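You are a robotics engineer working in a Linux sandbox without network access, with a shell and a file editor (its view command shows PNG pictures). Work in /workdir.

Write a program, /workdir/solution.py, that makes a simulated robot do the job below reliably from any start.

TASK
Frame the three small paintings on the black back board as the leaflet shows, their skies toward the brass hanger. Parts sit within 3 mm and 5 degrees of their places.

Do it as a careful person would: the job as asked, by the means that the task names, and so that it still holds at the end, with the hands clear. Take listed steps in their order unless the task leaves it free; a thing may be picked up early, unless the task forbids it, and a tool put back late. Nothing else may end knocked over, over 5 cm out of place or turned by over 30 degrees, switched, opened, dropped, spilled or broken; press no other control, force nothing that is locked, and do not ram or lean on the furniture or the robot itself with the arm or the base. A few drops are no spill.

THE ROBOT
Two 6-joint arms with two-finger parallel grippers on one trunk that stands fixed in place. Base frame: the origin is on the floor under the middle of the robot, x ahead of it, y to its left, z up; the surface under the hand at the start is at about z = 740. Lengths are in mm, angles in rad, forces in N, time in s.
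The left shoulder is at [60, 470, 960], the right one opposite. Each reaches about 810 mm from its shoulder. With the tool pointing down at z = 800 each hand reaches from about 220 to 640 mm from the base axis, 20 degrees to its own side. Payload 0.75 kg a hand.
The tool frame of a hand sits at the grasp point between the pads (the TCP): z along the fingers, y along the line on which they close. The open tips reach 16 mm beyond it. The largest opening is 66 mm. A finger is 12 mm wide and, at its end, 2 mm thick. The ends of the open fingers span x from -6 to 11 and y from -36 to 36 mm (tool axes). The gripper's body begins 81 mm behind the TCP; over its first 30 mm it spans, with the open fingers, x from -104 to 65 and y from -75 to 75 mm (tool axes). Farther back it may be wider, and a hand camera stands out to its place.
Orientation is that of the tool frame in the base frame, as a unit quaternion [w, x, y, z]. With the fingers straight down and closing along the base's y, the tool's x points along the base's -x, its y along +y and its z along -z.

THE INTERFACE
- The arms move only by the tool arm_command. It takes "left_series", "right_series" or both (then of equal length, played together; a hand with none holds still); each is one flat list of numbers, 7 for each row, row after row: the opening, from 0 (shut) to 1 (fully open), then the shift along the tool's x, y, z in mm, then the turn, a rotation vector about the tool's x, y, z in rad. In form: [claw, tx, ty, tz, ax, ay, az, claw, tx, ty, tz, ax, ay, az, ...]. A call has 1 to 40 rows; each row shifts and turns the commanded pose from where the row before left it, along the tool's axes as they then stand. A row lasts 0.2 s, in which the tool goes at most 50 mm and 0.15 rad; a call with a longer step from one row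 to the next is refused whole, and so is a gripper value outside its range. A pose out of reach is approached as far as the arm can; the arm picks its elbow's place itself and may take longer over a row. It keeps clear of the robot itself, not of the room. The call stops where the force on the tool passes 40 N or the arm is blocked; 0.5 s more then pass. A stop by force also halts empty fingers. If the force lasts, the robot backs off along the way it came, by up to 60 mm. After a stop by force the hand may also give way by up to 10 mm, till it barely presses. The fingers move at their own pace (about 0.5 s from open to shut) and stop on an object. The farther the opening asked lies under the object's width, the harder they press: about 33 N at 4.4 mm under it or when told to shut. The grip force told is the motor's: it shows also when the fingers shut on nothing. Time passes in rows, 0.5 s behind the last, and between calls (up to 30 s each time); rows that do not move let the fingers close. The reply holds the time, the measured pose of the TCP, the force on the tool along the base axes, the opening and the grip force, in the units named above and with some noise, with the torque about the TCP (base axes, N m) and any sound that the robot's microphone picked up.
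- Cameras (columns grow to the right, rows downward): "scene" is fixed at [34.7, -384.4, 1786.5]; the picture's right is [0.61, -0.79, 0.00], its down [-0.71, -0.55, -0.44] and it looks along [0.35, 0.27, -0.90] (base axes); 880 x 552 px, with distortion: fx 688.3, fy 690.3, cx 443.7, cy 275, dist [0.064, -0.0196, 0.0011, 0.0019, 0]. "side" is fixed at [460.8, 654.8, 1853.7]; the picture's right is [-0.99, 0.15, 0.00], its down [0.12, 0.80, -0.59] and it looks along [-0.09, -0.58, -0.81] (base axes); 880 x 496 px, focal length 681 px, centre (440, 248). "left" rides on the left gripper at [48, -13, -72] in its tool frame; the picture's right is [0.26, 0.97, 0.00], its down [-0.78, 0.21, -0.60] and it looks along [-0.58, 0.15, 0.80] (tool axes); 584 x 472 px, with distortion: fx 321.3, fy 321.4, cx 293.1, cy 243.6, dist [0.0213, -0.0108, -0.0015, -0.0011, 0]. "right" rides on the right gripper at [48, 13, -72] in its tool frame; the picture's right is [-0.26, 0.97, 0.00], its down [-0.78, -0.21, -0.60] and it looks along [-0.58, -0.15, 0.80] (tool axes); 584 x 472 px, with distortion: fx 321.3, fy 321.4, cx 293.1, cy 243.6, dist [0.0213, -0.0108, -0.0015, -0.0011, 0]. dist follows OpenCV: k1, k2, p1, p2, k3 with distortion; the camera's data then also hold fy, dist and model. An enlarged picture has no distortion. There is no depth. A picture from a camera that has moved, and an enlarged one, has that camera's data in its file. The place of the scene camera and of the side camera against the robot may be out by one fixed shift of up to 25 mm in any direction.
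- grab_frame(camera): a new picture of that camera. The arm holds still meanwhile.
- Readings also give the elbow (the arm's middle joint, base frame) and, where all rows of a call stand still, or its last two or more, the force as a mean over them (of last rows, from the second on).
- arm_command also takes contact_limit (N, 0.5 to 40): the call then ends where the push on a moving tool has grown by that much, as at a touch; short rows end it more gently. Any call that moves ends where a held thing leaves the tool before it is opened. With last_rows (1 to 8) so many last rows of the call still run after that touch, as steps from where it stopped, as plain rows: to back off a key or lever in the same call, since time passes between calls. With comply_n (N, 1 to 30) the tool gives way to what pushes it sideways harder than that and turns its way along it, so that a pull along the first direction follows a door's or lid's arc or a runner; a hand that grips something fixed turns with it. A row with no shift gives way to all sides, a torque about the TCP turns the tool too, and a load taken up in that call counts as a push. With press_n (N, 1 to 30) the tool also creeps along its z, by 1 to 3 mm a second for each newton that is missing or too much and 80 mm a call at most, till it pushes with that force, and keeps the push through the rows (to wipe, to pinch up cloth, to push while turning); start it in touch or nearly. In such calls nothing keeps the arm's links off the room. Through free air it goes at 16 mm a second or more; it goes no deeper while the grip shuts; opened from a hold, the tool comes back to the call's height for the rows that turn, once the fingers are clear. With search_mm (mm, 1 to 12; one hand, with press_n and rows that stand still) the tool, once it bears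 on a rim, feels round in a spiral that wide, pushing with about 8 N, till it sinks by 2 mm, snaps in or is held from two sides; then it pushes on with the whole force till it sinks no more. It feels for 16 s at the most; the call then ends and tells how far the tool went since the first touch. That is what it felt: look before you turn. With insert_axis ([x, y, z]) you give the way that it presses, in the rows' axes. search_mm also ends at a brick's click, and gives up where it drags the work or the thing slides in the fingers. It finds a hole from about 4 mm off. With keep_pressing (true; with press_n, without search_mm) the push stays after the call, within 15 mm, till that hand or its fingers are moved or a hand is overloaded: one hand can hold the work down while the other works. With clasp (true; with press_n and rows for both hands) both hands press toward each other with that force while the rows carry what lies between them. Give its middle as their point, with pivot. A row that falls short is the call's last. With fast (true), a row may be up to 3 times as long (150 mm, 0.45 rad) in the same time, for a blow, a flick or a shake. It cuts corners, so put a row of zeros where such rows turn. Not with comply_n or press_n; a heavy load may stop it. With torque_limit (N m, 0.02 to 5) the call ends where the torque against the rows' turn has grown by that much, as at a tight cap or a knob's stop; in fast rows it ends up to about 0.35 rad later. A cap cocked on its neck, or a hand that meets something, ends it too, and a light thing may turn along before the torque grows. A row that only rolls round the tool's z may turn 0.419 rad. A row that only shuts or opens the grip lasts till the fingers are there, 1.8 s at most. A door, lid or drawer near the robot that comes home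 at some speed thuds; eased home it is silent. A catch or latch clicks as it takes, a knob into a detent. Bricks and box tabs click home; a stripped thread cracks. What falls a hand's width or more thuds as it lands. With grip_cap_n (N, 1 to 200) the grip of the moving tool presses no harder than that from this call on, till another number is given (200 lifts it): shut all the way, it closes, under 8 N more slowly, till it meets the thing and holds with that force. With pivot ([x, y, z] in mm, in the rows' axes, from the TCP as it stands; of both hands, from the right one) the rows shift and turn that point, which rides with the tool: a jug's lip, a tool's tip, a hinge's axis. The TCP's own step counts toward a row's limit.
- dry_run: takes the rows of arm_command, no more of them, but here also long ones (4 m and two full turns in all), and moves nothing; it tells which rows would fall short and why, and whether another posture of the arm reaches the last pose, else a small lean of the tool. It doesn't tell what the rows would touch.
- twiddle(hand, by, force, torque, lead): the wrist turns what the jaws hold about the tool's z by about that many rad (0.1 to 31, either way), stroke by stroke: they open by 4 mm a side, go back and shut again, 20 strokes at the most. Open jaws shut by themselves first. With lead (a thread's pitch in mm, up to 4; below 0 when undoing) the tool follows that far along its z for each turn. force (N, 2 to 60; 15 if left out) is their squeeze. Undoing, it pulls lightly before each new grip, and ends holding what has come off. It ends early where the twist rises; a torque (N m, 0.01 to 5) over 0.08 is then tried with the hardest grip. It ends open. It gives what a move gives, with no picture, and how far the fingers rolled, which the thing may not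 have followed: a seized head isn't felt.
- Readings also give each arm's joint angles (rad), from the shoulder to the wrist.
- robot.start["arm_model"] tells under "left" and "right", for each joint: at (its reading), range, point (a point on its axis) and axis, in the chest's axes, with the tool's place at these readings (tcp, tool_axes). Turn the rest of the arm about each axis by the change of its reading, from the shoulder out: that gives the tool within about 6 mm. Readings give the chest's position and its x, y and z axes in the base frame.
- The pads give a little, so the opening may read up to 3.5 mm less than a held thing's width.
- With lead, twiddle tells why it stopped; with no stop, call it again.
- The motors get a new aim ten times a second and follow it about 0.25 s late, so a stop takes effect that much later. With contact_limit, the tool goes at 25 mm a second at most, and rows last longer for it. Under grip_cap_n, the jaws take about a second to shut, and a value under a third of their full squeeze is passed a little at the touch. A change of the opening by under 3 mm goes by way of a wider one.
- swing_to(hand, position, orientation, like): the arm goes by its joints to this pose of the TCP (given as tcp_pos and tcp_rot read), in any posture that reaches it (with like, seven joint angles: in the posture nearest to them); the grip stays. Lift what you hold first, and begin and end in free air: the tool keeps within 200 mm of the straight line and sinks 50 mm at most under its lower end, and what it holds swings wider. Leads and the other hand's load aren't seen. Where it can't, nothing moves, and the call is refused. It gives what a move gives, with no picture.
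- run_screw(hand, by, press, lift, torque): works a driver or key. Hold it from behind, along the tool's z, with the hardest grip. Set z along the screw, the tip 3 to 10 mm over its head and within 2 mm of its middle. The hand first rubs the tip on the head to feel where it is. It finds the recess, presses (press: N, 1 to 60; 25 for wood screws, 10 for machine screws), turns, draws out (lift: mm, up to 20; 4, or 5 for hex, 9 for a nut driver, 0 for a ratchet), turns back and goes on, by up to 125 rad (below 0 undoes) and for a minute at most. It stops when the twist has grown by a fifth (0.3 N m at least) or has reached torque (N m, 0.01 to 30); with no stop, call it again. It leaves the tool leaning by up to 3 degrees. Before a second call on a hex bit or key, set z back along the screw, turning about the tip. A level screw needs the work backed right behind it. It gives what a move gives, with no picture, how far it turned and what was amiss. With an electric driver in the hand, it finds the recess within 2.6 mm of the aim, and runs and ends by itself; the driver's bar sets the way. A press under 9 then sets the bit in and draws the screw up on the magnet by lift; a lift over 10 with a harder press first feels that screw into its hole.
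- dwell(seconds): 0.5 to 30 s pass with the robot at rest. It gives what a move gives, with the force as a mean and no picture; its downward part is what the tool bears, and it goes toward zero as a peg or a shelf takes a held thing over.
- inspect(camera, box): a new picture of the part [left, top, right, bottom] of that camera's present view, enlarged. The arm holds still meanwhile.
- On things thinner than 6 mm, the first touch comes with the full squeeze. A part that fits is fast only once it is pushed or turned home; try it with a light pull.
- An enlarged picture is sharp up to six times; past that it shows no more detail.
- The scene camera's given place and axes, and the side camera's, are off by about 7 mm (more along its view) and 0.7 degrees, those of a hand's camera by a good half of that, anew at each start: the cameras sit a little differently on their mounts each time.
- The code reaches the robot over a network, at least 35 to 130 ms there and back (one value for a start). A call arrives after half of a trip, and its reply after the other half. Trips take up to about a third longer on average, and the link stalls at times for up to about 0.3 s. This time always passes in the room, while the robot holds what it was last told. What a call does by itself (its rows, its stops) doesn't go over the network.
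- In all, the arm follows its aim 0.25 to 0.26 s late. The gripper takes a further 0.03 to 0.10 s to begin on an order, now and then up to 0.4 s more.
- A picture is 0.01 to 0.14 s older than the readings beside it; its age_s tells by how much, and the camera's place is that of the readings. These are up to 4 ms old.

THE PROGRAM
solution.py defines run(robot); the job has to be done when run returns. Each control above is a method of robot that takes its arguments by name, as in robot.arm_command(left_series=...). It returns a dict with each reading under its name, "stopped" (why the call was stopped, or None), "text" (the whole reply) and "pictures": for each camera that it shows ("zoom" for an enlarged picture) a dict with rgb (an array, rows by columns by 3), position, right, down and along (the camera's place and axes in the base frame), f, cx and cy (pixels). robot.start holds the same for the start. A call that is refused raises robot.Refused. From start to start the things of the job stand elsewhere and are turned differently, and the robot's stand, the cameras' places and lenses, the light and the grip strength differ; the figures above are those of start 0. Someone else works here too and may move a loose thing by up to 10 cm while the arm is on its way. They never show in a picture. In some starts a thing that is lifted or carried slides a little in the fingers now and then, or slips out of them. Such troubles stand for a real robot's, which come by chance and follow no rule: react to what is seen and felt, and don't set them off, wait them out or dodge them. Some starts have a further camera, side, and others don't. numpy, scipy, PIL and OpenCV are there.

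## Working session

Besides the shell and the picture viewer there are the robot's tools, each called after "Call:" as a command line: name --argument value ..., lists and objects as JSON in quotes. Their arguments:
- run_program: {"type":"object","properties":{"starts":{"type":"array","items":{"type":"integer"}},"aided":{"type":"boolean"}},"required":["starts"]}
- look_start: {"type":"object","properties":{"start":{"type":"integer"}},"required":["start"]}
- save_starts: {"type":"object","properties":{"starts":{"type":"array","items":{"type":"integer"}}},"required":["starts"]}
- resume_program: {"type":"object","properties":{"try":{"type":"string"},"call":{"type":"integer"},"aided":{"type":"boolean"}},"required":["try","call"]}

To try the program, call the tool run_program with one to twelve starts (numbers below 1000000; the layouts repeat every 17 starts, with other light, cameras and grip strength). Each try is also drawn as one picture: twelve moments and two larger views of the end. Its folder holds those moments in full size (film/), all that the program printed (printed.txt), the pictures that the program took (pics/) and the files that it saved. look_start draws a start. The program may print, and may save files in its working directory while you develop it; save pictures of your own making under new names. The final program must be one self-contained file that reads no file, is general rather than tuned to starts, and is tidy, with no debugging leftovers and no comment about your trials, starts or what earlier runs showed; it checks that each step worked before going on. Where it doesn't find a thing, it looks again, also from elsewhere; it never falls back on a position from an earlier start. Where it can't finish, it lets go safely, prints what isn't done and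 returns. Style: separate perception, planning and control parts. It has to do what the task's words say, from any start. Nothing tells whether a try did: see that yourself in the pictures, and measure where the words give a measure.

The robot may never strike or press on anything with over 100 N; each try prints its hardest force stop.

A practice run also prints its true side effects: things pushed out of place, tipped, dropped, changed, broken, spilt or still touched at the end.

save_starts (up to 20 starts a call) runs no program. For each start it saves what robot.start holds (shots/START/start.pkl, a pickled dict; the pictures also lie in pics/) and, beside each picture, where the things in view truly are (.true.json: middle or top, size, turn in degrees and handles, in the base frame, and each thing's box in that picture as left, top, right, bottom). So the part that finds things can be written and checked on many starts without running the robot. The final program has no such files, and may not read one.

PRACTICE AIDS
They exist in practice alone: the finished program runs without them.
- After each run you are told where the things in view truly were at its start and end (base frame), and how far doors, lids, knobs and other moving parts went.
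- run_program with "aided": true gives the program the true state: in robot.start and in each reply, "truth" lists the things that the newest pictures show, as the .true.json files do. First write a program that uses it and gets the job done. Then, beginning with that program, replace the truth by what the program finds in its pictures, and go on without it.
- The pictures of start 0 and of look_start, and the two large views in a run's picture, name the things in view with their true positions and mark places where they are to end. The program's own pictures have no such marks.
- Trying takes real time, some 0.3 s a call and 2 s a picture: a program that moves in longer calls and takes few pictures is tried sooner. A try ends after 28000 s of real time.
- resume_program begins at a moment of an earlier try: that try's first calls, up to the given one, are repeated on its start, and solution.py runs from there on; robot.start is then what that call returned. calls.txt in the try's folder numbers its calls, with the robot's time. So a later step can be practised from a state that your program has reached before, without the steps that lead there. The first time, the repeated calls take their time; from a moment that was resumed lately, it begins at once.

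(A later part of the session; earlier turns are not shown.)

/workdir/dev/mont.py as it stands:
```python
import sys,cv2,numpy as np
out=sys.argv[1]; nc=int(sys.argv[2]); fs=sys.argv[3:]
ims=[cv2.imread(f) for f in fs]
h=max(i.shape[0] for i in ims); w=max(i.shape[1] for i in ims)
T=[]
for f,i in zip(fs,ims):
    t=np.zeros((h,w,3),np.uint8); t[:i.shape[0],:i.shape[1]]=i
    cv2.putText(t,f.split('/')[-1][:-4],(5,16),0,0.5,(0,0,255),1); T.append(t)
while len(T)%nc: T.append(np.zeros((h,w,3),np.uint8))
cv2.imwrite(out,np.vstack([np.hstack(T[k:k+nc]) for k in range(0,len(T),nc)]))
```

View /workdir/runs/046_start144/film.png

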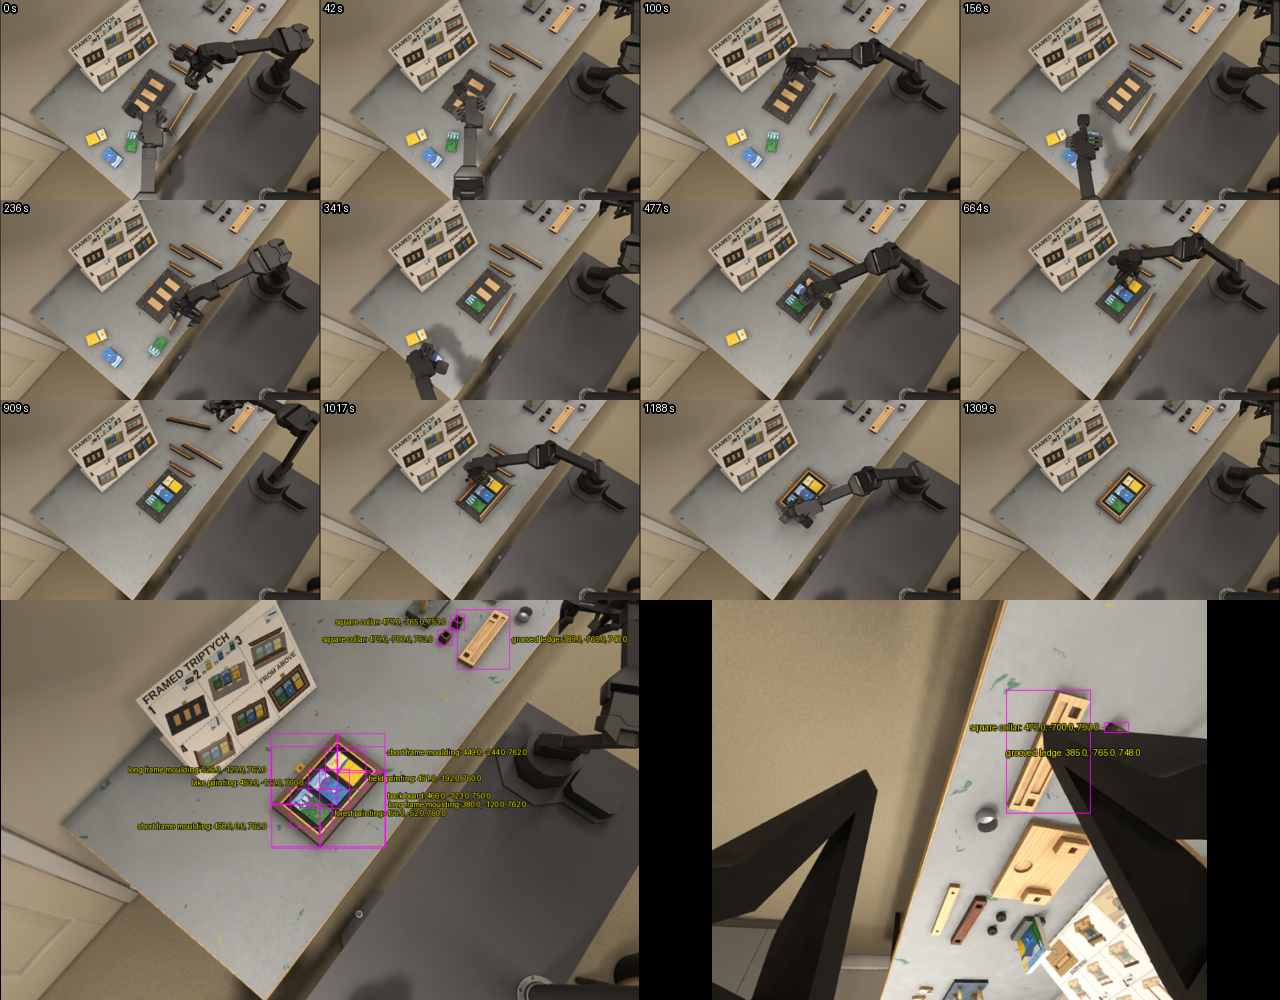

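View /workdir/ends_045_046.png

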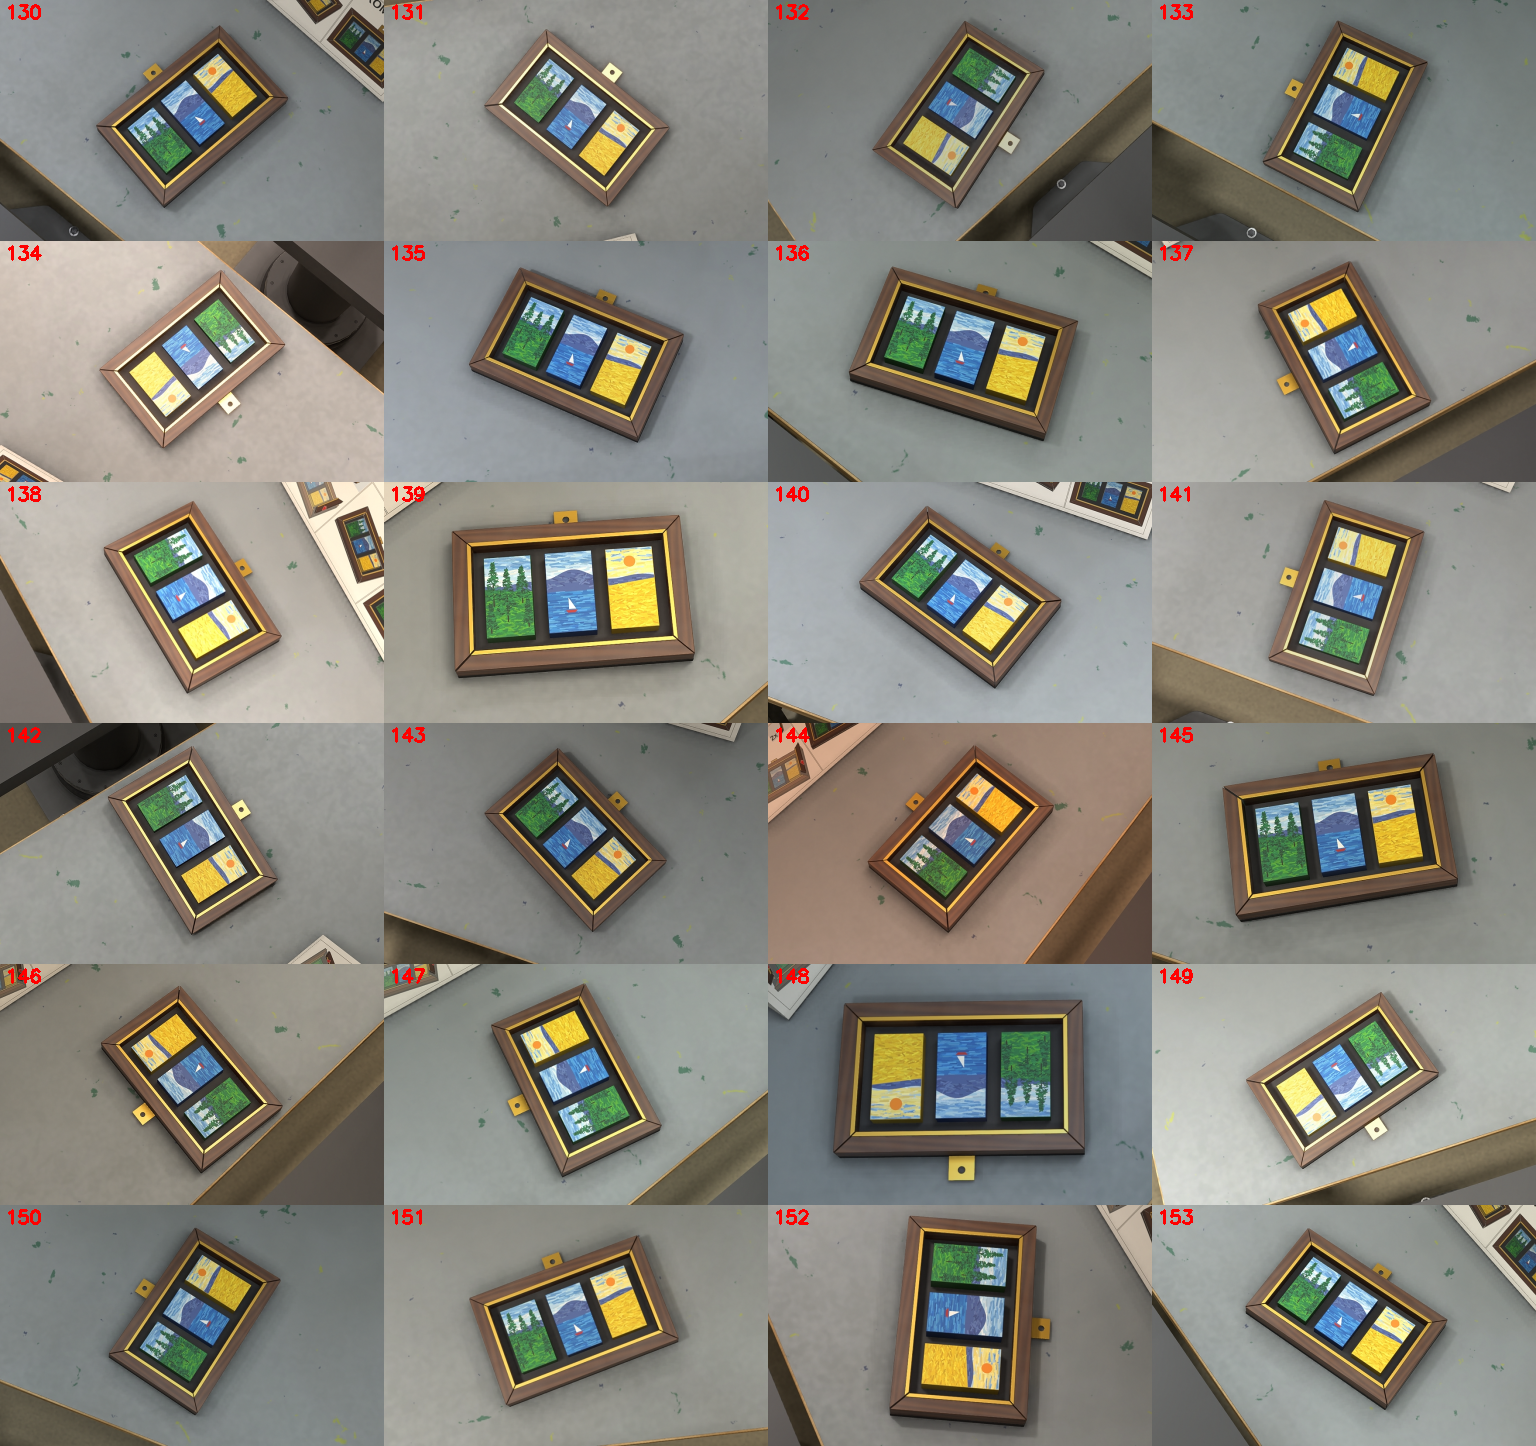

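```bash
cd /workdir && head -5 runs/046_start144/calls.txt | cut -c1-200; grep -n -v "arm_command" runs/046_start144/calls.txt | awk -F: '$1>370 && $1<620' | cut -c1-110; ls runs/046_start144/pics/*.png | sed 's/.*\///' | tr '\n' ' '
```

```text
1 9.2 s arm_command
2 10.9 s arm_command
3 19.5 s arm_command
4 20.3 s arm_command
5 20.3 s grab_frame
405:405 741.9 s grab_frame
408:408 744.9 s grab_frame
411:411 747.4 s grab_frame
418:418 753.5 s grab_frame
444:444 777.9 s grab_frame
447:447 780.6 s grab_frame
450:450 783.1 s grab_frame
457:457 789.4 s grab_frame
508:508 838.5 s grab_frame
512:512 842.5 s grab_frame
525:525 859.9 s grab_frame
536:536 870.6 s grab_frame
551:551 886.6 s grab_frame
567:567 917.0 s grab_frame
568:568 917.1 s inspect
569:569 917.5 s inspect
570:570 917.7 s inspect
571:571 917.9 s inspect
572:572 918.1 s inspect
574:574 924.1 s grab_frame
576:576 926.1 s grab_frame
591:591 940.2 s grab_frame
595:595 949.5 s grab_frame
598:598 952.0 s grab_frame
605:605 958.2 s grab_frame
000_left.png 000_right.png 000_scene.png 000_side.png 007_scene.png 008_zoom.png 009_zoom.png 010_zoom.png 011_zoom.png 012_zoom.png 013_zoom.png 014_zoom.png 016_zoom.png 017_zoom.png 021_left.png 024_left.png 027_left.png 034_right.png 036_right.png 039_right.png 044_right.png 046_right.png 066_right.png 075_left.png 077_left.png 090_left.png 095_left.png 118_right.png 120_right.png 132_right.png 139_right.png 142_right.png 149_right.png 164_right.png 170_right.png 180_left.png 182_left.png 195_left.png 202_left.png 223_right.png 225_right.png 236_right.png 243_right.png 246_right.png 254_right.png 272_right.png 277_right.png 286_left.png 288_left.png 299_left.png 302_left.png 325_right.png 327_right.png 338_right.png 345_right.png 348_right.png 352_right.png 365_right.png 371_right.png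 373_right.png 375_right.png 387_right.png 391_right.png 394_right.png 400_right.png 448_right.png 451_right.png 454_right.png 461_right.png 488_right.png 491_right.png 494_right.png 501_right.png 553_right.png 557_right.png 570_right.png 582_right.png 597_right.png 614_scene.png 615_zoom.png 616_zoom.png 617_zoom.png 618_zoom.png 619_zoom.png 621_right.png 623_right.png 638_right.png 642_right.png 645_right.png 652_right.png 670_right.png 675_right.png 677_right.png 679_right.png 690_right.png 695_right.png 698_right.png 703_right.png 751_right.png 754_right.png 757_right.png 765_right.png 773_right.png 778_right.png 780_right.png 782_right.png 795_right.png 799_right.png 802_right.png 814_right.png 825_right.png 830_right.png 832_right.png 834_right.png 846_right.png 851_right.png 854_right.png 860_right.png 882_right.png 887_right.png 892_scene.png 893_zoom.png 896_left.png 899_left.png 905_right.png 908_right.png 
```

```bash
cd /workdir && P=runs/046_start144/pics && python3 dev/mont.py /workdir/m144.png 3 $P/400_right.png $P/448_right.png $P/488_right.png $P/553_right.png $P/557_right.png $P/570_right.png $P/582_right.png $P/597_right.png $P/621_right.png; grep -v "arm_command" runs/046_start145/calls.txt | awk '{printf "%s:%s ", $1, $2}'; echo; ls runs/046_start145/pics/*.png | sed 's/.*\///;s/.png//' | tr '\n' ' '
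```

```text
4:18.6 5:19.2 6:20.3 7:21.0 8:21.8 9:22.7 10:23.8 11:24.8 12:25.6 15:36.3 17:40.3 19:45.7 24:68.2 26:71.6 28:76.9 33:104.3 35:106.3 40:126.2 41:126.3 42:126.7 43:126.8 44:127.0 45:127.2 46:127.3 47:127.5 48:128.1 51:149.2 53:151.2 65:162.8 68:167.4 87:222.5 89:224.5 105:246.2 111:282.7 113:284.8 126:296.9 130:304.6 133:307.1 139:312.4 148:320.3 153:327.2 156:339.2 158:341.4 171:353.9 175:360.7 178:363.2 184:368.4 192:375.4 197:382.0 199:385.0 201:386.5 213:398.2 217:403.6 220:406.1 223:408.4 235:419.4 240:426.0 246:460.2 248:461.8 261:474.2 267:498.8 270:501.6 277:507.8 307:536.3 310:539.5 313:542.4 319:547.5 340:567.1 345:573.8 352:607.6 354:609.5 366:620.9 372:643.4 375:645.9 382:652.1 408:676.8 411:679.7 414:682.2 423:690.3 458:724.2 461:726.9 464:729.4 474:738.6 499:762.2 503:766.7 524:806.7 525:806.8 526:807.3 527:807.5 528:807.7 531:818.4 533:820.4 547:833.4 551:838.8 554:841.3 561:847.5 574:859.5 579:865.9 586:897.9 588:899.9 604:915.0 608:921.9 611:924.5 616:928.8 635:946.5 640:953.2 644:977.8 646:979.8 658:990.8 661:994.9 684:1049.4 686:1051.3 697:1061.5 701:1069.7 704:1072.3 711:1078.5 729:1095.2 734:1101.6 738:1120.1 739:1120.3 742:1134.6 745:1145.0 751:1173.2 754:1183.2 
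000_left 000_right 000_scene 000_side 006_scene 007_zoom 008_zoom 009_zoom 010_zoom 011_zoom 012_zoom 014_zoom 015_zoom 019_left 022_left 025_left 032_right 034_right 037_right 045_left 047_left 054_scene 055_zoom 056_zoom 057_zoom 058_zoom 059_zoom 060_zoom 061_zoom 062_zoom 066_left 068_left 082_left 085_left 108_right 111_right 128_right 136_left 138_left 152_left 156_left 160_left 166_left 175_left 181_left 184_left 187_left 200_left 205_left 208_left 214_left 222_left 228_left 230_left 232_left 244_left 249_left 252_left 255_left 267_left 273_left 280_right 282_right 295_right 302_right 305_right 312_right 343_right 347_right 350_right 356_right 378_right 383_right 391_left 393_left 405_left 412_left 415_left 422_left 449_left 452_left 455_left 464_left 500_left 503_left 506_left 516_left 542_left 546_left 568_scene 569_zoom 570_zoom 571_zoom 572_zoom 575_left 577_left 591_left 595_left 598_left 605_left 619_left 624_left 632_right 634_right 650_right 654_right 657_right 662_right 682_right 687_right 691_right 693_right 705_right 709_right 733_left 735_left 746_left 750_left 753_left 760_left 778_left 783_left 788_scene 789_zoom 792_left 795_left 801_right 805_right 
```

View /workdir/m144.png

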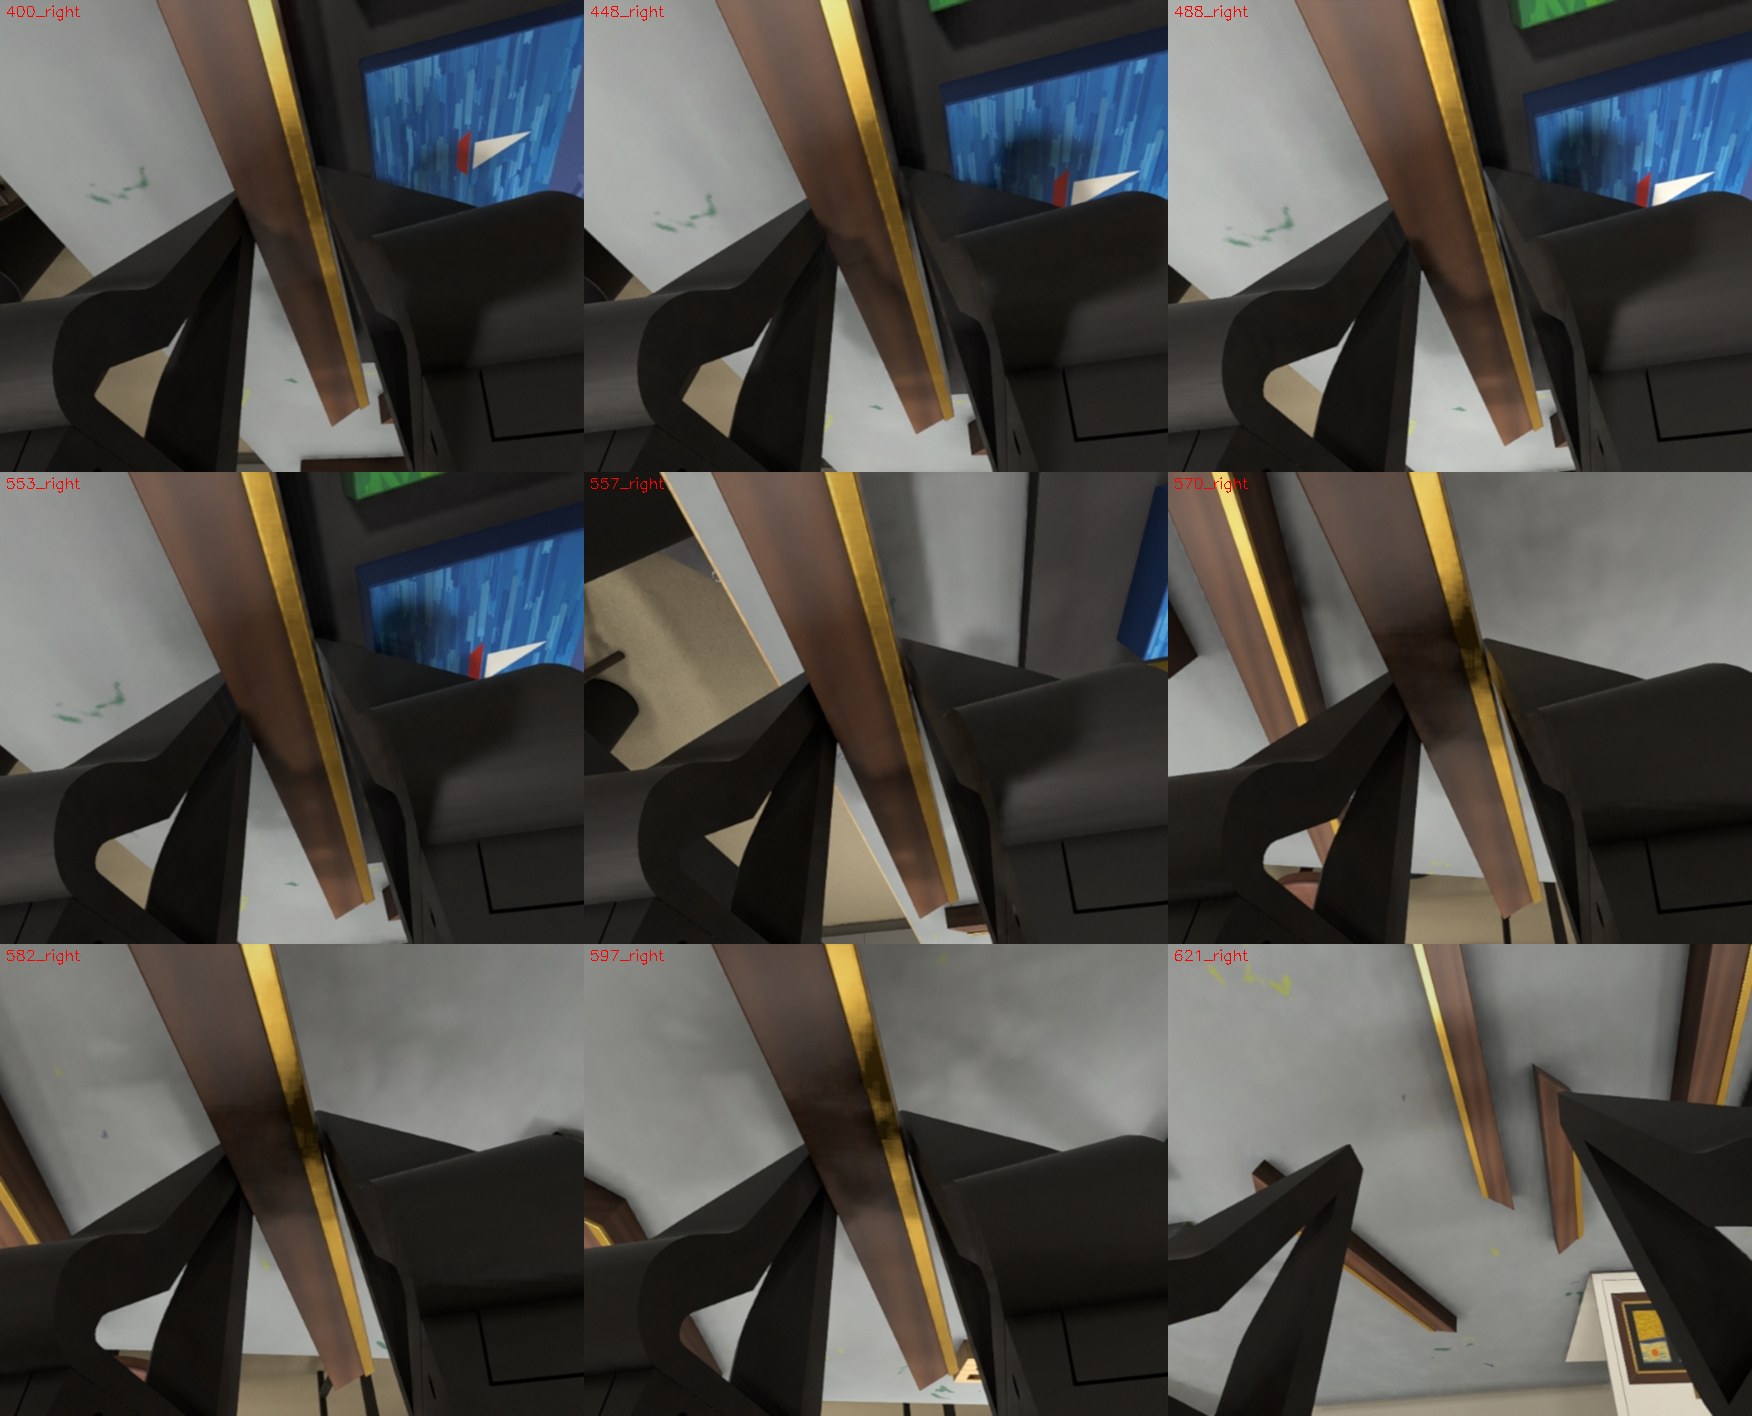

